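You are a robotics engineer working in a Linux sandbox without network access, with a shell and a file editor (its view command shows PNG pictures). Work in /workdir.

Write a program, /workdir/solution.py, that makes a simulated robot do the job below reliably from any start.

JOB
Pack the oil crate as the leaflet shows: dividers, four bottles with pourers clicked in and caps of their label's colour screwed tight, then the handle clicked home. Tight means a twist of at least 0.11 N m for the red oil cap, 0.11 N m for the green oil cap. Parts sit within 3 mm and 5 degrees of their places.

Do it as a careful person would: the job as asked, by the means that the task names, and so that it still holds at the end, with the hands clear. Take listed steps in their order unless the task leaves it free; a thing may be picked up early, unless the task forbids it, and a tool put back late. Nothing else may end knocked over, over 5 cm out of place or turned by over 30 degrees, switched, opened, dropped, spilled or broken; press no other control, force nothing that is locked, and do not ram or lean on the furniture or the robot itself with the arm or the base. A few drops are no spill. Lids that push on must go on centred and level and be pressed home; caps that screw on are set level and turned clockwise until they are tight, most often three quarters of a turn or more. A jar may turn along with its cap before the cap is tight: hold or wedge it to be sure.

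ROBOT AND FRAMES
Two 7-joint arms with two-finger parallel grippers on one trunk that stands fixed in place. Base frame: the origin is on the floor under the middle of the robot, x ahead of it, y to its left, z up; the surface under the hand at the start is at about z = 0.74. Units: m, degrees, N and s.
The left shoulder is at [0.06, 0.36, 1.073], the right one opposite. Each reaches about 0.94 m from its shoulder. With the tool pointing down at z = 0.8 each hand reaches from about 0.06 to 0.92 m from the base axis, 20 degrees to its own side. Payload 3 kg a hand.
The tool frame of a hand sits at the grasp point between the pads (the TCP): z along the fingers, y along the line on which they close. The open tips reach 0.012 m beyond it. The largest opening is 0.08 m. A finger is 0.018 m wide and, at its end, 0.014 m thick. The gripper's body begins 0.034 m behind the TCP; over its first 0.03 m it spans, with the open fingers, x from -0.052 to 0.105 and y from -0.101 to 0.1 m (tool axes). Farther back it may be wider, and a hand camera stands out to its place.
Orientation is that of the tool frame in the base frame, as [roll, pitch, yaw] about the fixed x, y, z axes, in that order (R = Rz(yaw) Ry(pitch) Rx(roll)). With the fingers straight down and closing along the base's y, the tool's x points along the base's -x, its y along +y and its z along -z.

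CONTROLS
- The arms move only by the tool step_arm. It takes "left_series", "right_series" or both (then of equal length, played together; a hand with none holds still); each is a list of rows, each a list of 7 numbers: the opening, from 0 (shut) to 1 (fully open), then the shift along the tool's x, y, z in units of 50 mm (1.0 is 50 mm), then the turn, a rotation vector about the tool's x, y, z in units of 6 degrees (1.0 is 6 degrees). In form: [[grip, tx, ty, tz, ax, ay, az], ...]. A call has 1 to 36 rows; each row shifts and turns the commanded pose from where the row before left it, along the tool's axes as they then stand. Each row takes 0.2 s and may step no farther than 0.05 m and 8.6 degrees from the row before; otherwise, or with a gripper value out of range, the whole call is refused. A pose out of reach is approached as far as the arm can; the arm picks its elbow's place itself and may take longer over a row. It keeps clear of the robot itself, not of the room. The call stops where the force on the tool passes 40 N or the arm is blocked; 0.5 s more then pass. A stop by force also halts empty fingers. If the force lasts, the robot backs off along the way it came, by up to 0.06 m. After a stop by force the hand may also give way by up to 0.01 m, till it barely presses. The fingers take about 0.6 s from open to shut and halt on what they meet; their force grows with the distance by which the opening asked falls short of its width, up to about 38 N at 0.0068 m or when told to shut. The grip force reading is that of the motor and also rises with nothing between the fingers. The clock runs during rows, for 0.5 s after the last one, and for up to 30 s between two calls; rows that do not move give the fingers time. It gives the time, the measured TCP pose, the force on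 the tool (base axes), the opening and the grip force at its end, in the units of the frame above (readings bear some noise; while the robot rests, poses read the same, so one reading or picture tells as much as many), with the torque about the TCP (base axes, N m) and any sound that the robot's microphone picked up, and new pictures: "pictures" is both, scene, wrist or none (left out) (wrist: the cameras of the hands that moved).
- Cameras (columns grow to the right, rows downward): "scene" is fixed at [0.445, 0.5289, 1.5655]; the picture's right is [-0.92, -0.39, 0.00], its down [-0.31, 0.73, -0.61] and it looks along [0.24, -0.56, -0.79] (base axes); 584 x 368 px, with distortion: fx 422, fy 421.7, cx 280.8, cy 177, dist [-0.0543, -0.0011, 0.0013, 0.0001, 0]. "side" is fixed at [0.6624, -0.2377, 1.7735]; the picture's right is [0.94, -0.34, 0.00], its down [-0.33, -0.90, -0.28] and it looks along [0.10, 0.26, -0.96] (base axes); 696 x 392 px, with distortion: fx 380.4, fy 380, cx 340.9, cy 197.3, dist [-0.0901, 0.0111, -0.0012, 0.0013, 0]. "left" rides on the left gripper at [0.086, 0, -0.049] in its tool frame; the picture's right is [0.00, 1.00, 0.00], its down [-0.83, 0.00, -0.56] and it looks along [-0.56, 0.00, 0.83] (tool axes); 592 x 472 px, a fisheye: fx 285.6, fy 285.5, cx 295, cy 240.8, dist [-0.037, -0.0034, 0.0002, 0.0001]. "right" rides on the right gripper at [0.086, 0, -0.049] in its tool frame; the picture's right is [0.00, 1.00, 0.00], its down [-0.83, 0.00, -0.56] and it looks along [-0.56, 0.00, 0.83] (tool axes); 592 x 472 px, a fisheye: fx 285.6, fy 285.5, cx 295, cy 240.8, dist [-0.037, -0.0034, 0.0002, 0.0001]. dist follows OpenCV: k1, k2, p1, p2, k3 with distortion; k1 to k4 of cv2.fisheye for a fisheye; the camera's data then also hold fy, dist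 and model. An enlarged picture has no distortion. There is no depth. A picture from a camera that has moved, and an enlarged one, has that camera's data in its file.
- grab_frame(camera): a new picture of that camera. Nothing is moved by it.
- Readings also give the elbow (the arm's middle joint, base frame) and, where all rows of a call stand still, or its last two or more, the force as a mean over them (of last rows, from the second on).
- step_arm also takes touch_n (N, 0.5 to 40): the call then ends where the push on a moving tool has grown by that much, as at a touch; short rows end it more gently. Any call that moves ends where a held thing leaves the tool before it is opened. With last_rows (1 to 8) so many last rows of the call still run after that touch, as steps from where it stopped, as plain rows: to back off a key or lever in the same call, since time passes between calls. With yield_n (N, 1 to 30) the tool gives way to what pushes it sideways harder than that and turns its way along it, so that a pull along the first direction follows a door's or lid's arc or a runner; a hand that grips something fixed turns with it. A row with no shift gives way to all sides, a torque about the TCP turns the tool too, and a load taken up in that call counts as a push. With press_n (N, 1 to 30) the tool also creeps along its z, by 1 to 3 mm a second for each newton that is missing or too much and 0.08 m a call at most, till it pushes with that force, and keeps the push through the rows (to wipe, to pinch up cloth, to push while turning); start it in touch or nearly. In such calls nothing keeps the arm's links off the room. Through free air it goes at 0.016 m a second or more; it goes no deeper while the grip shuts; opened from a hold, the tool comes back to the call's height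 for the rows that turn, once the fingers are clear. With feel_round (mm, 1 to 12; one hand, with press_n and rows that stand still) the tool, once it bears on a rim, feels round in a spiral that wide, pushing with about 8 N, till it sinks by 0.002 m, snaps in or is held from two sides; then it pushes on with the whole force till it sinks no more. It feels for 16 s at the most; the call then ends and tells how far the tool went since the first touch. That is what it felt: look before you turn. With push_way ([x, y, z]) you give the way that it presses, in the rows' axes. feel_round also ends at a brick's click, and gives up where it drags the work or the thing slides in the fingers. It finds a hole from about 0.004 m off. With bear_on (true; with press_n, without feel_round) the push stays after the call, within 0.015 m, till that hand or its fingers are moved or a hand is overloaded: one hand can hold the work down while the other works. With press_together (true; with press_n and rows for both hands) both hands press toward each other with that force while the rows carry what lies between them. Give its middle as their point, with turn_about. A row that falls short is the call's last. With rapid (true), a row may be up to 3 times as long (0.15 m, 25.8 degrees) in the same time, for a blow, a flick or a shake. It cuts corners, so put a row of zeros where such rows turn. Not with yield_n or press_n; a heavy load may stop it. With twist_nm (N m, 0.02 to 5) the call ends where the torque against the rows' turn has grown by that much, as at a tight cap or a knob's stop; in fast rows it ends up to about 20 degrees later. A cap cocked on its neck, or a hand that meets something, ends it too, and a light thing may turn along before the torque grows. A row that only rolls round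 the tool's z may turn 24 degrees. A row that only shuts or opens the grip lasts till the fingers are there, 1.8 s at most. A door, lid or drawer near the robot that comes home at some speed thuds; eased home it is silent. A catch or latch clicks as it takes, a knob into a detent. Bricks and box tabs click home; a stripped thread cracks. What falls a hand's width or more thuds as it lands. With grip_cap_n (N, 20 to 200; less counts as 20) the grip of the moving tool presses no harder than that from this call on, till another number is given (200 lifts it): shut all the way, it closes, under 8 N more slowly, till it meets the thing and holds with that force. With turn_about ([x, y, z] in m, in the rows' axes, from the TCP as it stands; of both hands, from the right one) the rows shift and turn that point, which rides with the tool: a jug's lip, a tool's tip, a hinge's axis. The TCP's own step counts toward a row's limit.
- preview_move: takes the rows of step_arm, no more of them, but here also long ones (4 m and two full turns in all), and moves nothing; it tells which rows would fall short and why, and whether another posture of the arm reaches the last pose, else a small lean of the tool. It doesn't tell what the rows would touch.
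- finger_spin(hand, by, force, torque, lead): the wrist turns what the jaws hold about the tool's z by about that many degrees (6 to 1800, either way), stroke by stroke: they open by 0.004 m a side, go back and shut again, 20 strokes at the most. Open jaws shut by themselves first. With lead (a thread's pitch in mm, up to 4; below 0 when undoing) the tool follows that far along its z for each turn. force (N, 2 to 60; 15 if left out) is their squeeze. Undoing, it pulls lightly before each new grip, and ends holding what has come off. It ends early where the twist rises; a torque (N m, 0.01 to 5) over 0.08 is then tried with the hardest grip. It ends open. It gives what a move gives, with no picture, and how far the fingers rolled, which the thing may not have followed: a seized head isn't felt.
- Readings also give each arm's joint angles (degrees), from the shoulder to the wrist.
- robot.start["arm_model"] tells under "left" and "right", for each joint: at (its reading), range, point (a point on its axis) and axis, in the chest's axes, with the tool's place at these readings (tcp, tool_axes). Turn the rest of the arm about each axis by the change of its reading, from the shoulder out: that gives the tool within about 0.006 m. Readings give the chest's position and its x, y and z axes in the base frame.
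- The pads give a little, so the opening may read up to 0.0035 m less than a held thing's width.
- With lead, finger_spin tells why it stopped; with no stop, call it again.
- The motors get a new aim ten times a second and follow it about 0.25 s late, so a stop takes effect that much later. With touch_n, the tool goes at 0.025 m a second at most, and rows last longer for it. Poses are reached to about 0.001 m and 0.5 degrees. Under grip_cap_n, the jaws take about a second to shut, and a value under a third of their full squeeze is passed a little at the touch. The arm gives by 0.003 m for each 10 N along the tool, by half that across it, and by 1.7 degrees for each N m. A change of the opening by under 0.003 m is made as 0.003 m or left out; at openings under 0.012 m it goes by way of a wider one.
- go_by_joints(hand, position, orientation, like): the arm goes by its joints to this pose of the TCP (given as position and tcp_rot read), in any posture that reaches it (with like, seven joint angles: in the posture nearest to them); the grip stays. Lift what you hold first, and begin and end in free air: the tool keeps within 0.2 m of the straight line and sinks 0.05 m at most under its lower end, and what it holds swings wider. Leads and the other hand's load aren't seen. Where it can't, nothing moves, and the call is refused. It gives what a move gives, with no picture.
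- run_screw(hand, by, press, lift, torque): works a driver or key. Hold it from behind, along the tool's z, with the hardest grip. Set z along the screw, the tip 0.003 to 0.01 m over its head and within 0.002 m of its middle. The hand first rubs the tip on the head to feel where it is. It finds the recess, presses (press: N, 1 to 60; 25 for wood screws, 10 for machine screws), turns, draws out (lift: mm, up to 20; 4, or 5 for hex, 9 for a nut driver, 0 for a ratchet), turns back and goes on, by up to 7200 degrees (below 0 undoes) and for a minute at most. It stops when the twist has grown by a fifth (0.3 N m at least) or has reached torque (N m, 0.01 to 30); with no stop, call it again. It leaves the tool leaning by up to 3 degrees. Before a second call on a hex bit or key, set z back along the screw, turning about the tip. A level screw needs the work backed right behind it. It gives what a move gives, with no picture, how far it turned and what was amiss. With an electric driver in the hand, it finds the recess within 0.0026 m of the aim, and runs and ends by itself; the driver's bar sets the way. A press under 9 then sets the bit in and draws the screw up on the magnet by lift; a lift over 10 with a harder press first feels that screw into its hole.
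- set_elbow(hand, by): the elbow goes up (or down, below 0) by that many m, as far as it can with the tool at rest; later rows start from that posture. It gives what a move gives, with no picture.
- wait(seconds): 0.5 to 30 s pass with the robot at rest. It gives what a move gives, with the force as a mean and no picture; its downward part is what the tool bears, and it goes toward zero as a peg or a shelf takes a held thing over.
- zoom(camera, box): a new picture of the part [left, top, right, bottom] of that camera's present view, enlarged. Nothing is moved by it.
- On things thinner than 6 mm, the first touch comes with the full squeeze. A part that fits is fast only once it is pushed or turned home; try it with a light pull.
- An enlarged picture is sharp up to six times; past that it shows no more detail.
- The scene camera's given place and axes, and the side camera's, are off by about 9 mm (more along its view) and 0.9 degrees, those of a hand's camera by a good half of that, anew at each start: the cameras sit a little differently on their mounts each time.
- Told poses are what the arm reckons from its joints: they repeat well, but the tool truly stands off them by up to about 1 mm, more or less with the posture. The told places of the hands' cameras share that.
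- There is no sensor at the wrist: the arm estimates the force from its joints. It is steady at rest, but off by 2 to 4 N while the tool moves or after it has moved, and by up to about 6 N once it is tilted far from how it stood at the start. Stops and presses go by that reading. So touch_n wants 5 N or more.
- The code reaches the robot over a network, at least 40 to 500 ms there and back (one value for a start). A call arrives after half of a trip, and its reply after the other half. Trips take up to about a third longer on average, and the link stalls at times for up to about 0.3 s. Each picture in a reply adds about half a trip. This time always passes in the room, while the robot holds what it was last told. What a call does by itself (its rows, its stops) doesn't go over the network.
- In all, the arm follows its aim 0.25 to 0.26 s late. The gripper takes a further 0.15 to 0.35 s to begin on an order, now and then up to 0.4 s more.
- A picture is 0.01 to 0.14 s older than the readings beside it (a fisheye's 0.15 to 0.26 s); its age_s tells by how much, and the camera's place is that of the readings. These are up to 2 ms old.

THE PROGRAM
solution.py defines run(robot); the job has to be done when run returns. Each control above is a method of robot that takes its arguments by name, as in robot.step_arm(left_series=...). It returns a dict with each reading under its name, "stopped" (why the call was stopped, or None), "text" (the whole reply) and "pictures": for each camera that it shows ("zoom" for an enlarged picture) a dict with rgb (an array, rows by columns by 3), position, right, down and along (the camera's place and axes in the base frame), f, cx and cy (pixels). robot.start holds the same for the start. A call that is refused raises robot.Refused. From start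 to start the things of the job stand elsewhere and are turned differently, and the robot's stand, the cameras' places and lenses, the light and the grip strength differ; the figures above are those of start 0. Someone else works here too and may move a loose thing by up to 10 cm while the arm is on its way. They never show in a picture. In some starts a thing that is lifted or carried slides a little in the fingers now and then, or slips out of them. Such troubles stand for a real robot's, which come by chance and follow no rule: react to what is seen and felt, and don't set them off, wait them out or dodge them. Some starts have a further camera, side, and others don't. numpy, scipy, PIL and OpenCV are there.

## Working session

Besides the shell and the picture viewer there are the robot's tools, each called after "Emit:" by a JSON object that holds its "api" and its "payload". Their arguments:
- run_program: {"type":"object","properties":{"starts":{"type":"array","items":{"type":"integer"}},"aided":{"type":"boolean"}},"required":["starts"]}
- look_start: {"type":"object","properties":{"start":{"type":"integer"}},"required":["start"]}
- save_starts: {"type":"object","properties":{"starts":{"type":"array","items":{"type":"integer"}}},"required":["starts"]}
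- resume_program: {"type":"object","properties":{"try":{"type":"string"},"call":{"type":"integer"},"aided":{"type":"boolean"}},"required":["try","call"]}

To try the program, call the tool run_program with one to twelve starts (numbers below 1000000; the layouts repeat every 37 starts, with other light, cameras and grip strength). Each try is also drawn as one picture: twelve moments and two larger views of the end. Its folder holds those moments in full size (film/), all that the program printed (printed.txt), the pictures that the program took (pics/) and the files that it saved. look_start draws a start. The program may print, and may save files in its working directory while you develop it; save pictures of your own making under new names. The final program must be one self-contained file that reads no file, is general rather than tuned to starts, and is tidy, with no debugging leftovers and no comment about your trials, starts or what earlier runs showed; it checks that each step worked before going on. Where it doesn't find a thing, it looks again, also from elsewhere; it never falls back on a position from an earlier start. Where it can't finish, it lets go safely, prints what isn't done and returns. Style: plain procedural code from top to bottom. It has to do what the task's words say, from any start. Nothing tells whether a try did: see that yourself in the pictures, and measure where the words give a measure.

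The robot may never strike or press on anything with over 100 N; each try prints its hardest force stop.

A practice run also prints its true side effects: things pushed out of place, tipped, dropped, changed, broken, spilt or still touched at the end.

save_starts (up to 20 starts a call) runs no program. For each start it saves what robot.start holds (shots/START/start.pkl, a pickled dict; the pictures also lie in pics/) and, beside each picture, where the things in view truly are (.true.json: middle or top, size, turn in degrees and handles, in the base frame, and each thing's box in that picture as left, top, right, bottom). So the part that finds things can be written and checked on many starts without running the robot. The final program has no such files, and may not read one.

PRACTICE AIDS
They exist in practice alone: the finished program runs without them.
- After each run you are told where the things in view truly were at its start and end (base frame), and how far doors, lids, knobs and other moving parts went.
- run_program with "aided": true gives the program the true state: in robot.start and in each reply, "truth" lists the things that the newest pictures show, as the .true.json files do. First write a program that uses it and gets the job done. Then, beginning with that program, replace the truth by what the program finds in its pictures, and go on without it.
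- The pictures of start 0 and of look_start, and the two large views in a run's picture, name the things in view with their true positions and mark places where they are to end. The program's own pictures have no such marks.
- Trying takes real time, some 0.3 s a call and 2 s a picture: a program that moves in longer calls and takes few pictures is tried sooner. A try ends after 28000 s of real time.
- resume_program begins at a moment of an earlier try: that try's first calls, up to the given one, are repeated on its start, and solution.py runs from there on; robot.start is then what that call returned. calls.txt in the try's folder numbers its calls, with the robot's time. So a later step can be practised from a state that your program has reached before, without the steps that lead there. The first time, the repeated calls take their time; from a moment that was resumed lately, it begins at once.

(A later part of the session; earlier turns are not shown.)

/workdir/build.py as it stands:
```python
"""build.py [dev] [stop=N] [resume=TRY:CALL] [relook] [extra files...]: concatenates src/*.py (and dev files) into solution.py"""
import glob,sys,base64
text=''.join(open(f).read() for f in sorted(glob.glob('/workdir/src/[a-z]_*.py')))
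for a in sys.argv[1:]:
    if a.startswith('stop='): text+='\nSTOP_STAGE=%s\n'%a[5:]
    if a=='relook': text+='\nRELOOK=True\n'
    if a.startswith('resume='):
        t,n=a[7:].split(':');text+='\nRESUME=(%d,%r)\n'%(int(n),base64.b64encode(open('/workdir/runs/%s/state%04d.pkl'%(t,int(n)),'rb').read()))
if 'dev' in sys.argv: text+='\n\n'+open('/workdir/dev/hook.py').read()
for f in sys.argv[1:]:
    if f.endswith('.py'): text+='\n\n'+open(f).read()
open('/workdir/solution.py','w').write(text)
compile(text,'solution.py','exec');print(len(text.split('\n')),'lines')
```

```bash
cd /workdir && grep -A30 "FORCED" runs/069_start179/log.txt | cut -c1-200 | head -24; for s in 182 184 183 179; do echo == $s; grep -B3 -A3 TROUBLE runs/069_start$s/log.txt | grep -v "handle" | cut -c1-190 | head -24; done
```

```text
404 1087s FORCED SLIP handle 1 row 3
405 1093s TROUBLE the handle slipped out of the right hand
413 1116s STOCK missing [] [('handle', [0.906, -0.655, 0.749], 90)]
415 1151s     l go_by_joints {'hand': 'left', 'position': [0.45, 0.45, 1.08], 'orientation': [180, 0, 180], 'like': [0, -25, 0, 144, 0, 62, 0]} [0.4501, 0.45, 1.0797] [180.0, 0.0, 179.9] F [0.4, -0.4,
421 1196s TROUBLE the handle can't be made out
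423 1210s     r  {} [0.8138, -0.622, 0.9845] [179.8, 0.0, 90.9] F [1.3, 0.1, -0.4] w 0.0801 ['right SHORT: row 10 (row 10: the arm is stretched; short by 0.01 m and 0.0 degrees)']
428 1227s STOCK missing [] [('handle', [0.966, -0.419, 0.759], 96)]
430 1260s     l go_by_joints {'hand': 'left', 'position': [0.45, 0.45, 1.08], 'orientation': [180, 0, 180], 'like': [0, -25, 0, 144, 0, 62, 0]} [0.4505, 0.45, 1.0797] [-179.9, 0.2, -179.9] F [-0.1, -1
432 1271s INSPECT handle [0.963, -0.418, 0.758] q 0.58 err [-0.7  0.5  1.4] yaw -0.3 tilt 96.4/96
432 1271s STATE stage 5 cpu 179
432 1271s SLIDE handle None
432 1271s DRAG False [0. 0.] turn 0
432 1271s TROUBLE no way is found to pack a handle
434 1286s     r  {} [0.8564, -0.4117, 0.982] [-180.0, -0.2, -88.9] F [0.3, 0.0, 0.5] w 0.0801 ['right SHORT: row 9 (row 9: the arm is stretched; short by 0.01 m and 0.0 degrees)']
439 1305s STOCK missing [] [('handle', [0.965, -0.418, 0.758], 96)]
441 1314s     l go_by_joints {'hand': 'left', 'position': [0.45, 0.45, 1.08], 'orientation': [180, 0, 180], 'like': [0, -25, 0, 144, 0, 62, 0]} [0.4502, 0.45, 1.0798] [-179.9, 0.2, 179.7] F [-0.6, -0.
443 1325s INSPECT handle [0.963, -0.417, 0.758] q 0.58 err [-0.6  0.7  0.9] yaw -0.1 tilt 96.3/96
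443 1325s STATE stage 5 cpu 192
443 1325s SLIDE handle None
443 1325s DRAG False [0. 0.] turn 0
443 1325s TROUBLE no way is found to pack a handle
445 1339s     r  {} [0.8558, -0.4112, 0.9828] [-180.0, 0.2, -88.7] F [0.7, -0.2, -0.4] w 0.0801 ['right SHORT: row 9 (row 9: the arm is stretched; short by 0.009 m and 0.0 degrees)']
450 1358s STOCK missing [] [('handle', [0.965, -0.418, 0.758], 96)]
452 1367s     l go_by_joints {'hand': 'left', 'position': [0.45, 0.45, 1.08], 'orientation': [180, 0, 180], 'like': [0, -25, 0, 144, 0, 62, 0]} [0.45, 0.4496, 1.0796] [-179.9, 0.0, -179.8] F [-2.0, -2
== 182
127 298s     r  {'touch_n': 8} [0.6729, -0.288, 0.7711] [179.9, 0.1, -120.0] F [1.5, -1.7, 2.0] w 0.0267 []
128 299s   width 0.0117 J r [-3.8, 39.6, 10.2, 110.2, -12.4, 31.3, -45.2]
130 303s     r  {} [0.6695, -0.1377, 0.932] [179.8, -0.3, -115.1] F [-0.2, -1.2, 1.6] w 0.0 ['heard: thud', 'stopped in row 10 (right hand): the held thing left the tool']
130 303s TROUBLE the pourer slipped out of the right hand
138 327s STOCK missing [] []
138 327s STATE stage 3 cpu 69
138 327s TAKE right pourer [0.628, -0.308, 0.772] yaw 30 lean 0 -> seat [0.667, -0.066, 0.894] yaw 37 lean 0 cost 0.0
--
396 1115s   width 0.0126 J r [-2.4, 53.1, 8.3, 63.6, -7.2, 63.4, -84.3]
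398 1122s     r  {} [0.7139, -0.0197, 1.0748] [-179.8, 0.3, -55.4] F [1.2, -0.5, -0.5] w 0.0 ['heard: thud']
406 1147s STOCK missing [] []
406 1147s STATE stage 5 cpu 108
== 184
44 131s     l  {'touch_n': 8} [0.8384, 0.1576, 0.7919] [178.3, -0.2, 89.9] F [-1.2, 0.8, 1.3] w 0.0224 []
45 133s   width 0.0045 J l [6.1, 76.4, 21.9, 38.8, -23.9, 66.1, -68.9]
47 136s     l  {} [0.7995, 0.1124, 0.8838] [178.3, -0.3, 81.3] F [-0.1, 0.2, 0.4] w 0.0 ['heard: thud', 'stopped in row 5 (left hand): the held thing left the tool']
47 136s TROUBLE the divider slipped out of the left hand
55 162s STOCK missing [] [('divider', [0.772, 0.156, 0.757], 72)]
57 188s     r go_by_joints {'hand': 'right', 'position': [0.45, -0.45, 1.08], 'orientation': [180, 0, 180], 'like': [0, -25, 0, 144, 0, 62, 0]} [0.4497, -0.4498, 1.0803] [179.8, 0.3, 179.8] 
59 197s INSPECT divider [0.773, 0.157, 0.757] q 0.80 err [-0.4  0.7  0.6] yaw -0.2 tilt 71.2/71
--
72 227s TAKE right divider [0.778, 0.111, 0.768] yaw -78 lean 19 -> seat [0.644, -0.07, 0.795] yaw 47 lean 0 cost 8.1
73 232s   locate divider True q 0.92 n 99 moved [0.4 0.4 0.1] err [0.  1.1 0.6] yaw -0.2 tilt 71.2/71
78 238s     l  {'touch_n': 8} [0.777, 0.1106, 0.7727] [161.5, 0.0, 101.8] F [-2.6, 0.9, -0.3] w 0.0736 ['stopped in row 7 (left hand): TOUCH']
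78 238s TROUBLE the hand met something on its way to the divider
85 263s STOCK missing [] [('divider', [0.773, 0.156, 0.757], 71)]
87 275s     r go_by_joints {'hand': 'right', 'position': [0.45, -0.45, 1.08], 'orientation': [180, 0, 180], 'like': [0, -25, 0, 144, 0, 62, 0]} [0.4496, -0.4501, 1.08] [-179.9, 0.2, 179.8] F
89 284s INSPECT divider [0.773, 0.157, 0.756] q 0.81 err [-0.8  0.6  0.5] yaw -0.2 tilt 71.1/71
--
427 1203s   width 0.0125 J r [-6.1, 48.6, 11.3, 71.9, -10.1, 60.4, -88.3]
429 1209s     r  {} [0.6724, -0.0513, 1.0738] [-180.0, -0.5, -42.9] F [0.4, -1.2, 0.4] w 0.0 ['heard: thud']
437 1236s STOCK missing [] []
437 1236s STATE stage 5 cpu 111
== 183
222 429s TAKE right pourer [0.662, -0.205, 0.766] yaw 120 lean 0 -> seat [0.616, -0.052, 0.894] yaw 122 lean 0 cost 1.1
224 441s TRUTH pourer None off by [96. 13. -1.] tilt 0
225 441s   locate pourer False q 0.02 n 110 moved [0. 0. 0.] err [-95.6 -12.8   0.5] yaw 0.0 tilt 0.0/0
225 441s TROUBLE the pourer isn't where it was
232 465s   locate pourer False q 0.04 n 424 moved [0. 0. 0.] err [-95.6 -12.8   0.5] yaw 0.0 tilt 0.0/0
232 465s STOCK missing [] []
232 465s STATE stage 3 cpu 69
--
382 1012s   width 0.0128 J r [-5.7, 60.5, 8.7, 52.7, -8.7, 58.4, -87.3]
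384 1018s     r  {} [0.6488, -0.0789, 1.073] [-170.8, 0.0, -88.9] F [1.4, -1.9, -1.5] w 0.0 ['heard: thud']
394 1062s     l go_by_joints {'hand': 'left', 'position': [0.45, 0.45, 1.08], 'orientation': [180, 0, 180], 'like': [0, -25, 0, 144, 0, 62, 0]} [0.45, 0.4502, 1.0802] [179.9, 0.1, 179.8] F [
--
399 1092s     r  {'touch_n': 8} [0.7772, -0.4083, 0.7603] [179.8, -0.5, -0.2] F [0.5, -0.2, 1.1] w 0.022 []
402 1096s     r  {} [0.7768, -0.4084, 0.9851] [179.8, -0.5, -0.2] F [1.3, -0.7, -1.1] w 0.0 ['heard: thud', 'stopped in row 7 (right hand): the held thing left the tool']
412 1129s     l go_by_joints {'hand': 'left', 'position': [0.45, 0.45, 1.08], 'orientation': [180, 0, 180], 'like': [0, -25, 0, 144, 0, 62, 0]} [0.4501, 0.4502, 1.0797] [180.0, 0.3, 180.0] F
== 179
183 392s TAKE right pourer [0.683, -0.429, 0.772] yaw 45 lean 0 -> seat [0.668, -0.11, 0.895] yaw 51 lean 0 cost 0.0
185 398s   locate pourer True q 0.90 n 109 moved [0.7 0.9 0.1] err [0.7 0.4 0.6] yaw 0.0 tilt 0.0/0
189 403s     r  {'touch_n': 8} [0.6844, -0.428, 0.7723] [-179.7, 0.3, -134.7] F [0.8, 0.1, 0.1] w 0.0266 []
190 405s TROUBLE the fingers didn't close well on the pourer
194 415s TRUTH pourer None off by [61. 33. -1.] tilt 0
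198 429s   locate pourer False q 0.10 n 437 moved [0. 0. 0.] err [-61.3 -32.6   0.6] yaw 0.0 tilt 0.0/0
198 429s STOCK missing [] []
--
402 1084s     r  {'touch_n': 8} [0.8649, -0.415, 0.8938] [-174.1, -0.2, -94.7] F [0.9, 1.7, 0.2] w 0.0286 []
403 1086s   width 0.0128 J r [-9.6, 59.1, 10.7, 54.5, -10.8, 61.3, -84.6]
415 1151s     l go_by_joints {'hand': 'left', 'position': [0.45, 0.45, 1.08], 'orientation': [180, 0, 180], 'like': [0, -25, 0, 144, 0, 62, 0]} [0.4501, 0.45, 1.0797] [180.0, 0.0, 179.9] F [
423 1210s     r  {} [0.8138, -0.622, 0.9845] [179.8, 0.0, 90.9] F [1.3, 0.1, -0.4] w 0.0801 ['right SHORT: row 10 (row 10: the arm is stretched; short by 0.01 m and 0.0 degrees)']
430 1260s     l go_by_joints {'hand': 'left', 'position': [0.45, 0.45, 1.08], 'orientation': [180, 0, 180], 'like': [0, -25, 0, 144, 0, 62, 0]} [0.4505, 0.45, 1.0797] [-179.9, 0.2, -179.9] F
--
432 1271s STATE stage 5 cpu 179
432 1271s DRAG False [0. 0.] turn 0
434 1286s     r  {} [0.8564, -0.4117, 0.982] [-180.0, -0.2, -88.9] F [0.3, 0.0, 0.5] w 0.0801 ['right SHORT: row 9 (row 9: the arm is stretched; short by 0.01 m and 0.0 degrees)']
441 1314s     l go_by_joints {'hand': 'left', 'position': [0.45, 0.45, 1.08], 'orientation': [180, 0, 180], 'like': [0, -25, 0, 144, 0, 62, 0]} [0.4502, 0.45, 1.0798] [-179.9, 0.2, 179.7] F 
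--
443 1325s STATE stage 5 cpu 192
443 1325s DRAG False [0. 0.] turn 0
445 1339s     r  {} [0.8558, -0.4112, 0.9828] [-180.0, 0.2, -88.7] F [0.7, -0.2, -0.4] w 0.0801 ['right SHORT: row 9 (row 9: the arm is stretched; short by 0.009 m and 0.0 degrees)']
452 1367s     l go_by_joints {'hand': 'left', 'position': [0.45, 0.45, 1.08], 'orientation': [180, 0, 180], 'like': [0, -25, 0, 144, 0, 62, 0]} [0.45, 0.4496, 1.0796] [-179.9, 0.0, -179.8] F
--
```

```bash
cd /workdir && cp -r src src_v10 && python build.py dev
```

```text
2560 lines
```

Emit:
{"api": "run_program", "payload": {"starts": [180,185,186,187,188,189,190,191,192,193,194,195], "aided": true}}

```text
start 180: the program ran to its end; ended at 977 s after 381 calls; force stops 0; side effects: none; picture: runs/070_start180/film.png
truly, at the start (base frame, m): oil gift crate middle [0.687, 0.012, 0.773], turned 173.0 degrees; slotted divider middle [0.695, 0.285, 0.773], turned -90.0 degrees; slotted divider middle [0.74, 0.285, 0.773], turned -90.0 degrees; sesame oil bottle middle [0.638, 0.33, 0.809], turned 178.0 degrees; sesame oil bottle middle [0.519, -0.031, 0.804], turned 43.0 degrees; perilla oil bottle middle [0.62, 0.235, 0.809], turned -90.0 degrees; perilla oil bottle middle [0.662, -0.168, 0.809], turned -13.0 degrees; oil pourer middle [0.588, 0.431, 0.751], turned -16.0 degrees; red oil cap middle [0.493, 0.285, 0.76], turned -149.0 degrees; oil pourer middle [0.523, -0.253, 0.756], turned -171.0 degrees; red oil cap middle [0.52, -0.14, 0.76], turned -90.0 degrees; oil pourer middle [0.565, 0.209, 0.756], turned 105.0 degrees; green oil cap middle [0.52, 0.37, 0.76], turned -90.0 degrees; oil pourer middle [0.563, -0.248, 0.756], turned -16.0 degrees; green oil cap middle [0.535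, -0.329, 0.76], turned 136.0 degrees; crate handle middle [0.73, -0.225, 0.825], turned -90.0 degrees
truly, at the end (base frame, m): oil gift crate middle [0.692, 0.01, 0.773], turned 173.0 degrees; slotted divider middle [0.692, 0.011, 0.776], turned -97.0 degrees; sesame oil bottle middle [0.716, -0.02, 0.812], turned 173.0 degrees; sesame oil bottle middle [0.663, -0.013, 0.812], turned -5.0 degrees; perilla oil bottle middle [0.67, 0.041, 0.812], turned 173.0 degrees; perilla oil bottle middle [0.722, 0.034, 0.812], turned -7.0 degrees; red oil cap middle [0.716, -0.02, 0.879], turned -110.0 degrees; red oil cap middle [0.663, -0.013, 0.879], turned -58.0 degrees; green oil cap middle [0.67, 0.041, 0.879], turned -76.0 degrees; green oil cap middle [0.722, 0.034, 0.879], turned 83.0 degrees; crate handle middle [0.692, 0.01, 0.856], turned 173.0 degrees; divider tray middle [0.625, 0.285, 0.748], turned -90.0 degrees; handle tray middle [0.625, -0.225, 0.752], turned -90.0 degrees
The crate is packed.
VERDICT 17 []

start 185: the program ran to its end; ended at 1154 s after 442 calls; force stops 0; side effects: none; picture: runs/070_start185/film.png
truly, at the start (base frame, m): oil gift crate middle [0.769, 0.006, 0.773], turned 13.0 degrees; slotted divider middle [0.845, 0.235, 0.773], turned -90.0 degrees; slotted divider middle [0.89, 0.235, 0.773], turned -90.0 degrees; sesame oil bottle middle [0.794, 0.297, 0.809], turned -57.0 degrees; sesame oil bottle middle [0.782, -0.293, 0.809], turned -61.0 degrees; perilla oil bottle middle [0.796, 0.209, 0.809], turned 26.0 degrees; perilla oil bottle middle [0.768, -0.216, 0.809], turned -88.0 degrees; oil pourer middle [0.697, 0.311, 0.756], turned 63.0 degrees; red oil cap middle [0.731, 0.143,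 0.76], turned -2.0 degrees; oil pourer middle [0.669, -0.283, 0.756], turned 30.0 degrees; red oil cap middle [0.687, -0.188, 0.76], turned 29.0 degrees; oil pourer middle [0.606, 0.212, 0.751], turned 109.0 degrees; green oil cap middle [0.647, 0.305, 0.76], turned -5.0 degrees; oil pourer middle [0.698, -0.24, 0.756], turned -88.0 degrees; green oil cap middle [0.695, -0.347, 0.76], turned 168.0 degrees; crate handle middle [0.879, -0.263, 0.825], turned -88.0 degrees
truly, at the end (base frame, m): oil gift crate middle [0.695, 0.001, 0.773], turned 17.0 degrees; slotted divider middle [0.695, 0.001, 0.776], turned -163.0 degrees; sesame oil bottle middle [0.662, 0.018, 0.812], turned -163.0 degrees; sesame oil bottle middle [0.712, 0.034, 0.812], turned 18.0 degrees; perilla oil bottle middle [0.728, -0.017, 0.812], turned 17.0 degrees; perilla oil bottle middle [0.678, -0.032, 0.812], turned -162.0 degrees; red oil cap middle [0.662, 0.018, 0.879], turned -43.0 degrees; red oil cap middle [0.712, 0.034, 0.879], turned -12.0 degrees; green oil cap middle [0.678, -0.032, 0.879], turned -63.0 degrees; green oil cap middle [0.728, -0.017, 0.879], turned -180.0 degrees; crate handle middle [0.695, 0.001, 0.856], turned -163.0 degrees
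Trouble: the crate slipped out of the left hand.
The crate is packed.
VERDICT 15 []

start 186: the program ran to its end; ended at 1294 s after 479 calls; force stops 0; side effects: oil cap2 on the floor; picture: runs/070_start186/film.png
truly, at the start (base frame, m): oil gift crate middle [0.775, -0.036, 0.773], turned 8.0 degrees; slotted divider middle [0.845, 0.235, 0.773], turned -90.0 degrees; slotted divider middle [0.89, 0.235, 0.773], turned -90.0 degrees; sesame oil bottle middle [0.791, 0.284, 0.809], turned -55.0 degrees; sesame oil bottle middle [0.806, -0.286, 0.809], turned 61.0 degrees; perilla oil bottle middle [0.792, 0.179, 0.809], turned 33.0 degrees; perilla oil bottle middle [0.801, -0.182, 0.809], turned 46.0 degrees; oil pourer middle [0.7, 0.263, 0.756], turned -90.0 degrees; red oil cap middle [0.654, 0.2, 0.76], turned 135.0 degrees; oil pourer middle [0.695, -0.287, 0.756], turned -89.0 degrees; red oil cap middle [0.663, -0.175, 0.76], turned -89.0 degrees; oil pourer middle [0.719, 0.182, 0.756], turned -169.0 degrees; green oil cap middle [0.603, 0.269, 0.755], turned -14.0 degrees; oil pourer middle [0.694, -0.231, 0.756], turned -89.0 degrees; green oil cap middle [0.811, -0.421, 0.755], turned 86.0 degrees; crate handle middle [0.875, -0.254, 0.825], turned -89.0 degrees
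truly, at the end (base frame, m): oil gift crate middle [0.694, -0.004, 0.773], turned 10.0 degrees; slotted divider middle [0.694, -0.004, 0.776], turned 10.0 degrees; slotted divider middle [0.695, -0.004, 0.776], turned -80.0 degrees; sesame oil bottle middle [0.663, 0.018, 0.812], turned 10.0 degrees; sesame oil bottle middle [0.716, 0.026, 0.812], turned -171.0 degrees; perilla oil bottle middle [0.725, -0.026, 0.812], turned 10.0 degrees; perilla oil bottle middle [0.672, -0.035, 0.812], turned -170.0 degrees; red oil cap middle [0.716, 0.026, 0.879], turned 100.0 degrees; red oil cap middle [0.663, 0.018, 0.879], turned -94.0 degrees; green oil cap middle [0.545, 0.03, 0.015], turned -137.0 degrees; oil pourer middle [0.725, -0.026, 0.879], turned -94.0 degrees; green oil cap middle [0.672, -0.035, 0.879], turned 29.0 degrees; crate handle middle [0.875, -0.254, 0.825], turned -89.0 degrees; divider tray middle [0.745, 0.235, 0.748], turned -90.0 degrees; handle tray middle [0.77, -0.257, 0.752], turned -89.0 degrees; oil crate leaflet middle [1.055, 0.055, 0.873], turned -90.0 degrees
Trouble: the green cap slipped out of the left hand.
Trouble: no way is found to pack a green cap.
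Trouble: no way is found to pack a green cap.
Trouble: no way is found to pack a green cap.
Trouble: no way is found to pack a green cap.
Trouble: no way is found to pack a green cap.
Trouble: no way is found to pack a green cap.
Trouble: no way is found to pack a green cap.
Trouble: no way is found to pack a green cap.
VERDICT 19 ['green cap OUT', 'handle OUT']

start 187: the program ran to its end; ended at 986 s after 391 calls; force stops 0; side effects: none; picture: runs/070_start187/film.png
truly, at the start (base frame, m): oil gift crate middle [0.705, -0.045, 0.773], turned -74.0 degrees; slotted divider middle [0.795, 0.218, 0.773], turned -87.0 degrees; slotted divider middle [0.84, 0.22, 0.773], turned -87.0 degrees; sesame oil bottle middle [0.726, 0.226, 0.809], turned -109.0 degrees; sesame oil bottle middle [0.755, -0.36, 0.809], turned -39.0 degrees; perilla oil bottle middle [0.7, 0.143, 0.809], turned 128.0 degrees; perilla oil bottle middle [0.744, -0.24, 0.809], turned -90.0 degrees; oil pourer middle [0.584, 0.316, 0.756], turned 117.0 degrees; red oil cap middle [0.625, 0.123, 0.76], turned -87.0 degrees; oil pourer middle [0.687, -0.376, 0.756], turned 102.0 degrees; red oil cap middle [0.66, -0.245, 0.76], turned -128.0 degrees; oil pourer middle [0.604, 0.187, 0.756], turned -63.0 degrees; green oil cap middle [0.65, 0.29, 0.76], turned -167.0 degrees; oil pourer middle [0.648, -0.39, 0.756], turned 174.0 degrees; green oil cap middle [0.678, -0.472, 0.755], turned -168.0 degrees; crate handle middle [0.83, -0.325, 0.825], turned -90.0 degrees
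truly, at the end (base frame, m): oil gift crate middle [0.681, -0.028, 0.773], turned -74.0 degrees; slotted divider middle [0.681, -0.028, 0.776], turned -74.0 degrees; slotted divider middle [0.681, -0.028, 0.776], turned -164.0 degrees; sesame oil bottle middle [0.662, -0.061, 0.812], turned -74.0 degrees; sesame oil bottle middle [0.648, -0.01, 0.812], turned -72.0 degrees; perilla oil bottle middle [0.7, 0.004, 0.812], turned 106.0 degrees; perilla oil bottle middle [0.714, -0.046, 0.812], turned -74.0 degrees; red oil cap middle [0.648, -0.01, 0.879], turned -82.0 degrees; red oil cap middle [0.662, -0.061, 0.879], turned -142.0 degrees; green oil cap middle [0.7, 0.004, 0.879], turned -123.0 degrees; green oil cap middle [0.714, -0.046, 0.879], turned 164.0 degrees; crate handle middle [0.681, -0.028, 0.856], turned -74.0 degrees
The crate is packed.
VERDICT 15 []

start 188: the program ran to its end; ended at 944 s after 366 calls; force stops 0; side effects: none; picture: runs/070_start188/film.png
truly, at the start (base frame, m): oil gift crate middle [0.579, -0.15, 0.773], turned 176.0 degrees; slotted divider middle [0.698, 0.113, 0.773], turned -91.0 degrees; slotted divider middle [0.743, 0.112, 0.773], turned -91.0 degrees; sesame oil bottle middle [0.624, 0.164, 0.809], turned -91.0 degrees; sesame oil bottle middle [0.62, -0.425, 0.809], turned -90.0 degrees; perilla oil bottle middle [0.641, 0.075, 0.809], turned 124.0 degrees; perilla oil bottle middle [0.587, -0.308, 0.809], turned -49.0 degrees; oil pourer middle [0.524, 0.167, 0.756], turned -14.0 degrees; red oil cap middle [0.456, 0.113, 0.755], turned 100.0 degrees; oil pourer middle [0.587, -0.374, 0.756], turned -10.0 degrees; red oil cap middle [0.515, -0.321, 0.76], turned 82.0 degrees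; oil pourer middle [0.454, 0.04, 0.751], turned 80.0 degrees; green oil cap middle [0.61, 0.282, 0.755], turned -60.0 degrees; oil pourer middle [0.527, -0.39, 0.756], turned 35.0 degrees; green oil cap middle [0.552, -0.462, 0.76], turned -169.0 degrees; crate handle middle [0.73, -0.375, 0.825], turned -90.0 degrees
truly, at the end (base frame, m): oil gift crate middle [0.584, -0.151, 0.773], turned 177.0 degrees; sesame oil bottle middle [0.559, -0.122, 0.812], turned 176.0 degrees; sesame oil bottle middle [0.612, -0.125, 0.812], turned -3.0 degrees; perilla oil bottle middle [0.609, -0.179, 0.812], turned 177.0 degrees; perilla oil bottle middle [0.556, -0.176, 0.812], turned -2.0 degrees; red oil cap middle [0.559, -0.122, 0.879], turned 141.0 degrees; red oil cap middle [0.612, -0.125, 0.879], turned 110.0 degrees; green oil cap middle [0.556, -0.176, 0.879], turned -47.0 degrees; green oil cap middle [0.609, -0.179, 0.879], turned 143.0 degrees; crate handle middle [0.584, -0.151, 0.856], turned 177.0 degrees; handle tray middle [0.625, -0.375, 0.752], turned -90.0 degrees
The crate is packed.
VERDICT 15 []

start 189: the program ran to its end; ended at 943 s after 389 calls; force stops 0; side effects: none; picture: runs/070_start189/film.png
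truly, at the start (base frame, m): oil gift crate middle [0.633, 0.044, 0.773], turned 124.0 degrees; slotted divider middle [0.695, 0.285, 0.773], turned -90.0 degrees; slotted divider middle [0.74, 0.285, 0.773], turned -90.0 degrees; sesame oil bottle middle [0.646, 0.31, 0.809], turned 94.0 degrees; sesame oil bottle middle [0.603, -0.271, 0.809], turned -91.0 degrees; perilla oil bottle middle [0.588, 0.21, 0.809], turned -28.0 degrees; perilla oil bottle middle [0.618, -0.14, 0.809], turned 92.0 degrees; oil pourer middle [0.539, 0.432, 0.751], turned -157.0 degrees; red oil cap middle [0.516, 0.223, 0.76], turned -102.0 degrees; oil pourer middle [0.533, -0.247, 0.756], turned -91.0 degrees; red oil cap middle [0.511, -0.177, 0.76], turned -134.0 degrees; oil pourer middle [0.452, 0.236, 0.751], turned 53.0 degrees; green oil cap middle [0.505, 0.33, 0.76], turned 169.0 degrees; oil pourer middle [0.564, -0.181, 0.756], turned 153.0 degrees; green oil cap middle [0.472, -0.363, 0.755], turned -43.0 degrees; crate handle middle [0.714, -0.224, 0.825], turned -91.0 degrees
truly, at the end (base frame, m): oil gift crate middle [0.639, 0.041, 0.773], turned 125.0 degrees; sesame oil bottle middle [0.602, 0.048, 0.812], turned 125.0 degrees; sesame oil bottle middle [0.632, 0.004, 0.812], turned -54.0 degrees; perilla oil bottle middle [0.675, 0.034, 0.812], turned -55.0 degrees; perilla oil bottle middle [0.645, 0.078, 0.812], turned 127.0 degrees; red oil cap middle [0.633, 0.004, 0.879], turned -112.0 degrees; red oil cap middle [0.602, 0.048, 0.879], turned -117.0 degrees; green oil cap middle [0.675, 0.034, 0.879], turned 65.0 degrees; green oil cap middle [0.645, 0.078, 0.879], turned -36.0 degrees; crate handle middle [0.639, 0.041, 0.856], turned -54.0 degrees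; divider tray middle [0.624, 0.285, 0.748], turned -90.0 degrees; handle tray middle [0.609, -0.221, 0.752], turned -91.0 degrees
The crate is packed.
VERDICT 17 []

start 190: the program ran to its end; ended at 945 s after 344 calls; force stops 0; side effects: none; picture: runs/070_start190/film.png
truly, at the start (base frame, m): oil gift crate middle [0.642, 0.004, 0.773], turned 103.0 degrees; slotted divider middle [0.695, 0.285, 0.773], turned -90.0 degrees; slotted divider middle [0.74, 0.285, 0.773], turned -90.0 degrees; sesame oil bottle middle [0.625, 0.319, 0.809], turned 6.0 degrees; sesame oil bottle middle [0.627, -0.287, 0.809], turned 3.0 degrees; perilla oil bottle middle [0.62, 0.194, 0.809], turned 68.0 degrees; perilla oil bottle middle [0.654, -0.205, 0.809], turned 116.0 degrees; oil pourer middle [0.562, 0.344, 0.756], turned -45.0 degrees; red oil cap middle [0.537, 0.214, 0.76], turned -124.0 degrees; oil pourer middle [0.55, -0.253, 0.756], turned -90.0 degrees; red oil cap middle [0.52, -0.14, 0.76], turned -90.0 degrees; oil pourer middle [0.447, 0.242, 0.751], turned -63.0 degrees; green oil cap middle [0.496, 0.303, 0.76], turned 27.0 degrees; oil pourer middle [0.582, -0.184, 0.756], turned 25.0 degrees; green oil cap middle [0.492, -0.252, 0.76], turned -33.0 degrees; crate handle middle [0.73, -0.225, 0.825], turned -90.0 degrees
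truly, at the end (base frame, m): oil gift crate middle [0.651, 0.002, 0.773], turned 105.0 degrees; slotted divider middle [0.651, 0.003, 0.776], turned -75.0 degrees; slotted divider middle [0.652, 0.003, 0.776], turned -165.0 degrees; sesame oil bottle middle [0.633, -0.029, 0.812], turned -75.0 degrees; sesame oil bottle middle [0.618, 0.021, 0.812], turned 107.0 degrees; perilla oil bottle middle [0.671, 0.035, 0.812], turned 105.0 degrees; perilla oil bottle middle [0.685, -0.016, 0.812], turned 106.0 degrees; red oil cap middle [0.633, -0.029, 0.879], turned -108.0 degrees; red oil cap middle [0.618, 0.021, 0.879], turned -83.0 degrees; green oil cap middle [0.671, 0.035, 0.879], turned -1.0 degrees; green oil cap middle [0.685, -0.016, 0.879], turned -64.0 degrees; crate handle middle [0.651, 0.002, 0.856], turned -75.0 degrees; divider tray middle [0.625, 0.285, 0.748], turned -90.0 degrees; handle tray middle [0.625, -0.225, 0.752], turned -90.0 degrees
The crate is packed.
VERDICT 18 []

start 191: the program ran to its end; ended at 1159 s after 450 calls; force stops 0; side effects: none; picture: runs/070_start191/film.png
truly, at the start (base frame, m): oil gift crate middle [0.732, -0.173, 0.773], turned 56.0 degrees; slotted divider middle [0.795, 0.085, 0.773], turned -90.0 degrees; slotted divider middle [0.84, 0.085, 0.773], turned -90.0 degrees; sesame oil bottle middle [0.745, 0.148, 0.809], turned 28.0 degrees; sesame oil bottle middle [0.738, -0.484, 0.809], turned -169.0 degrees; perilla oil bottle middle [0.688, 0.012, 0.809], turned -120.0 degrees; perilla oil bottle middle [0.733, -0.368, 0.809], turned 162.0 degrees; oil pourer middle [0.621, 0.137, 0.756], turned 25.0 degrees; red oil cap middle [0.601, 0.053, 0.76], turned -144.0 degrees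; oil pourer middle [0.729, -0.427, 0.756], turned 178.0 degrees; red oil cap middle [0.649, -0.358, 0.76], turned -6.0 degrees; oil pourer middle [0.537, -0.022, 0.75], turned -138.0 degrees; green oil cap middle [0.595, 0.192, 0.76], turned -128.0 degrees; oil pourer middle [0.662, -0.451, 0.756], turned 132.0 degrees; green oil cap middle [0.559, -0.336, 0.755], turned 142.0 degrees; crate handle middle [0.833, -0.436, 0.825], turned -92.0 degrees
truly, at the end (base frame, m): oil gift crate middle [0.61, -0.136, 0.773], turned 11.0 degrees; slotted divider middle [0.609, -0.136, 0.776], turned -169.0 degrees; slotted divider middle [0.609, -0.136, 0.776], turned -79.0 degrees; sesame oil bottle middle [0.631, -0.104, 0.812], turned 12.0 degrees; sesame oil bottle middle [0.578, -0.114, 0.812], turned -169.0 degrees; perilla oil bottle middle [0.589, -0.167, 0.812], turned -169.0 degrees; perilla oil bottle middle [0.64, -0.157, 0.812], turned -169.0 degrees; red oil cap middle [0.631, -0.104, 0.879], turned -86.0 degrees; red oil cap middle [0.578, -0.114, 0.879], turned -10.0 degrees; green oil cap middle [0.589, -0.167, 0.879], turned -80.0 degrees; green oil cap middle [0.64, -0.157, 0.879], turned -162.0 degrees; crate handle middle [0.61, -0.136, 0.856], turned -169.0 degrees; handle tray middle [0.728, -0.433, 0.752], turned -92.0 degrees
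The crate is packed.
VERDICT 15 []

start 192: the program ran to its end; ended at 926 s after 377 calls; force stops 0; side effects: none; picture: runs/070_start192/film.png
truly, at the start (base frame, m): oil gift crate middle [0.645, -0.146, 0.773], turned 91.0 degrees; slotted divider middle [0.678, 0.146, 0.773], turned -87.0 degrees; slotted divider middle [0.723, 0.148, 0.773], turned -87.0 degrees; sesame oil bottle middle [0.6, 0.178, 0.809], turned -127.0 degrees; sesame oil bottle middle [0.627, -0.435, 0.809], turned 127.0 degrees; perilla oil bottle middle [0.637, 0.1, 0.809], turned -176.0 degrees; perilla oil bottle middle [0.657, -0.332, 0.809], turned -118.0 degrees; oil pourer middle [0.494, -0.01, 0.751], turned 49.0 degrees; red oil cap middle [0.478, 0.051, 0.76], turned -105.0 degrees; oil pourer middle [0.55, -0.403, 0.756], turned -90.0 degrees; red oil cap middle [0.52, -0.29, 0.76], turned -90.0 degrees; oil pourer middle [0.534, 0.111, 0.756], turned -87.0 degrees; green oil cap middle [0.485, 0.161, 0.76], turned 55.0 degrees; oil pourer middle [0.564, -0.29, 0.756], turned -106.0 degrees; green oil cap middle [0.501, -0.375, 0.76], turned 25.0 degrees; crate handle middle [0.73, -0.375, 0.825], turned -90.0 degrees
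truly, at the end (base frame, m): oil gift crate middle [0.621, -0.109, 0.773], turned 96.0 degrees; slotted divider middle [0.621, -0.109, 0.776], turned -84.0 degrees; slotted divider middle [0.621, -0.109, 0.776], turned 6.0 degrees; sesame oil bottle middle [0.592, -0.084, 0.812], turned -84.0 degrees; sesame oil bottle middle [0.597, -0.138, 0.812], turned -84.0 degrees; perilla oil bottle middle [0.65, -0.132, 0.812], turned 96.0 degrees; perilla oil bottle middle [0.644, -0.079, 0.812], turned -84.0 degrees; red oil cap middle [0.592, -0.084, 0.879], turned -157.0 degrees; red oil cap middle [0.597, -0.138, 0.879], turned -84.0 degrees; green oil cap middle [0.644, -0.079, 0.879], turned 104.0 degrees; green oil cap middle [0.65, -0.132, 0.879], turned 94.0 degrees; crate handle middle [0.621, -0.109, 0.856], turned -84.0 degrees; handle tray middle [0.625, -0.375, 0.752], turned -90.0 degrees
The crate is packed.
VERDICT 16 []

start 193: the program ran to its end; ended at 1068 s after 424 calls; force stops 0; side effects: none; picture: runs/070_start193/film.png
truly, at the start (base frame, m): oil gift crate middle [0.701, -0.122, 0.773], turned -71.0 degrees; slotted divider middle [0.795, 0.135, 0.773], turned -90.0 degrees; slotted divider middle [0.84, 0.135, 0.773], turned -90.0 degrees; sesame oil bottle middle [0.717, 0.2, 0.809], turned -54.0 degrees; sesame oil bottle middle [0.648, -0.39, 0.809], turned 106.0 degrees; perilla oil bottle middle [0.726, 0.059, 0.809], turned -177.0 degrees; perilla oil bottle middle [0.723, -0.295, 0.809], turned -114.0 degrees; oil pourer middle [0.626, 0.166, 0.756], turned -36.0 degrees; red oil cap middle [0.554, 0.045, 0.755], turned 115.0 degrees; oil pourer middle [0.719, -0.358, 0.756], turned -13.0 degrees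; red oil cap middle [0.625, -0.276, 0.76], turned -87.0 degrees; oil pourer middle [0.622, 0.103, 0.756], turned 28.0 degrees; green oil cap middle [0.729, 0.281, 0.755], turned 23.0 degrees; oil pourer middle [0.662, -0.321, 0.756], turned -57.0 degrees; green oil cap middle [0.56, -0.521, 0.755], turned 32.0 degrees; crate handle middle [0.83, -0.375, 0.825], turned -90.0 degrees
truly, at the end (base frame, m): oil gift crate middle [0.626, -0.097, 0.773], turned -65.0 degrees; slotted divider middle [0.622, -0.098, 0.811], turned -155.0 degrees; sesame oil bottle middle [0.591, -0.084, 0.812], turned -65.0 degrees; sesame oil bottle middle [0.612, -0.133, 0.812], turned 115.0 degrees; perilla oil bottle middle [0.662, -0.111, 0.812], turned 115.0 degrees; perilla oil bottle middle [0.639, -0.062, 0.812], turned -65.0 degrees; red oil cap middle [0.612, -0.133, 0.879], turned 111.0 degrees; red oil cap middle [0.591, -0.084, 0.879], turned -77.0 degrees; green oil cap middle [0.639, -0.062, 0.879], turned 93.0 degrees; green oil cap middle [0.662, -0.111, 0.879], turned 40.0 degrees; crate handle middle [0.626, -0.097, 0.856], turned -65.0 degrees; handle tray middle [0.725, -0.375, 0.752], turned -90.0 degrees
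The crate is packed.
VERDICT 15 ['divider OUT']

start 194: the program ran to its end; ended at 1046 s after 419 calls; force stops 0; side effects: none; picture: runs/070_start194/film.png
truly, at the start (base frame, m): oil gift crate middle [0.764, 0.02, 0.773], turned -60.0 degrees; slotted divider middle [0.841, 0.279, 0.773], turned -88.0 degrees; slotted divider middle [0.886, 0.28, 0.773], turned -88.0 degrees; sesame oil bottle middle [0.779, 0.314, 0.809], turned 141.0 degrees; sesame oil bottle middle [0.77, -0.275, 0.809], turned -90.0 degrees; perilla oil bottle middle [0.795, 0.227, 0.809], turned -118.0 degrees; perilla oil bottle middle [0.754, -0.141, 0.809], turned 152.0 degrees; oil pourer middle [0.642, 0.43, 0.751], turned 68.0 degrees; red oil cap middle [0.715, 0.212, 0.76], turned -38.0 degrees; oil pourer middle [0.685, -0.266, 0.756], turned -60.0 degrees; red oil cap middle [0.769, -0.211, 0.76], turned -24.0 degrees; oil pourer middle [0.632, 0.244, 0.756], turned -92.0 degrees; green oil cap middle [0.698, 0.301, 0.76], turned 10.0 degrees; oil pourer middle [0.7, -0.197, 0.756], turned -90.0 degrees; green oil cap middle [0.605, -0.087, 0.755], turned -1.0 degrees; crate handle middle [0.88, -0.225, 0.825], turned -90.0 degrees
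truly, at the end (base frame, m): oil gift crate middle [0.693, 0.011, 0.773], turned -60.0 degrees; slotted divider middle [0.693, 0.011, 0.776], turned -60.0 degrees; slotted divider middle [0.693, 0.011, 0.776], turned -150.0 degrees; sesame oil bottle middle [0.657, 0.02, 0.812], turned 120.0 degrees; sesame oil bottle middle [0.684, -0.024, 0.812], turned -60.0 degrees; perilla oil bottle middle [0.73, 0.002, 0.812], turned -58.0 degrees; perilla oil bottle middle [0.704, 0.047, 0.812], turned 120.0 degrees; red oil cap middle [0.684, -0.024, 0.879], turned -68.0 degrees; red oil cap middle [0.657, 0.02, 0.879], turned 36.0 degrees; green oil cap middle [0.704, 0.047, 0.879], turned 24.0 degrees; green oil cap middle [0.73, 0.002, 0.879], turned 62.0 degrees; crate handle middle [0.693, 0.011, 0.856], turned -60.0 degrees
The crate is packed.
VERDICT 15 []

start 195: the program ran to its end; ended at 1247 s after 439 calls; force stops 0; side effects: none; picture: runs/070_start195/film.png
truly, at the start (base frame, m): oil gift crate middle [0.775, -0.072, 0.773], turned 10.0 degrees; slotted divider middle [0.795, 0.185, 0.773], turned -90.0 degrees; slotted divider middle [0.84, 0.185, 0.773], turned -90.0 degrees; sesame oil bottle middle [0.732, 0.2, 0.809], turned -171.0 degrees; sesame oil bottle middle [0.622, -0.151, 0.804], turned -167.0 degrees; perilla oil bottle middle [0.741, 0.098, 0.809], turned -1.0 degrees; perilla oil bottle middle [0.745, -0.352, 0.809], turned 68.0 degrees; oil pourer middle [0.573, 0.039, 0.751], turned 100.0 degrees; red oil cap middle [0.664, 0.078, 0.76], turned 161.0 degrees; oil pourer middle [0.68, -0.365, 0.756], turned -12.0 degrees; red oil cap middle [0.661, -0.259, 0.76], turned -113.0 degrees; oil pourer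 middle [0.531, 0.145, 0.75], turned -95.0 degrees; green oil cap middle [0.668, 0.259, 0.76], turned 65.0 degrees; oil pourer middle [0.738, -0.259, 0.756], turned 87.0 degrees; green oil cap middle [0.6, -0.447, 0.76], turned -156.0 degrees; crate handle middle [0.833, -0.346, 0.825], turned -89.0 degrees
truly, at the end (base frame, m): oil gift crate middle [0.686, -0.048, 0.773], turned -23.0 degrees; slotted divider middle [0.685, -0.048, 0.776], turned -23.0 degrees; slotted divider middle [0.686, -0.048, 0.776], turned -113.0 degrees; sesame oil bottle middle [0.721, -0.034, 0.812], turned 157.0 degrees; sesame oil bottle middle [0.673, -0.012, 0.812], turned 157.0 degrees; perilla oil bottle middle [0.651, -0.062, 0.812], turned -23.0 degrees; perilla oil bottle middle [0.7, -0.082, 0.812], turned 157.0 degrees; red oil cap middle [0.721, -0.034, 0.879], turned -117.0 degrees; red oil cap middle [0.673, -0.012, 0.879], turned 179.0 degrees; green oil cap middle [0.7, -0.082, 0.879], turned 57.0 degrees; green oil cap middle [0.651, -0.062, 0.879], turned -133.0 degrees; crate handle middle [0.686, -0.048, 0.856], turned -23.0 degrees
The crate is packed.
VERDICT 16 []
```

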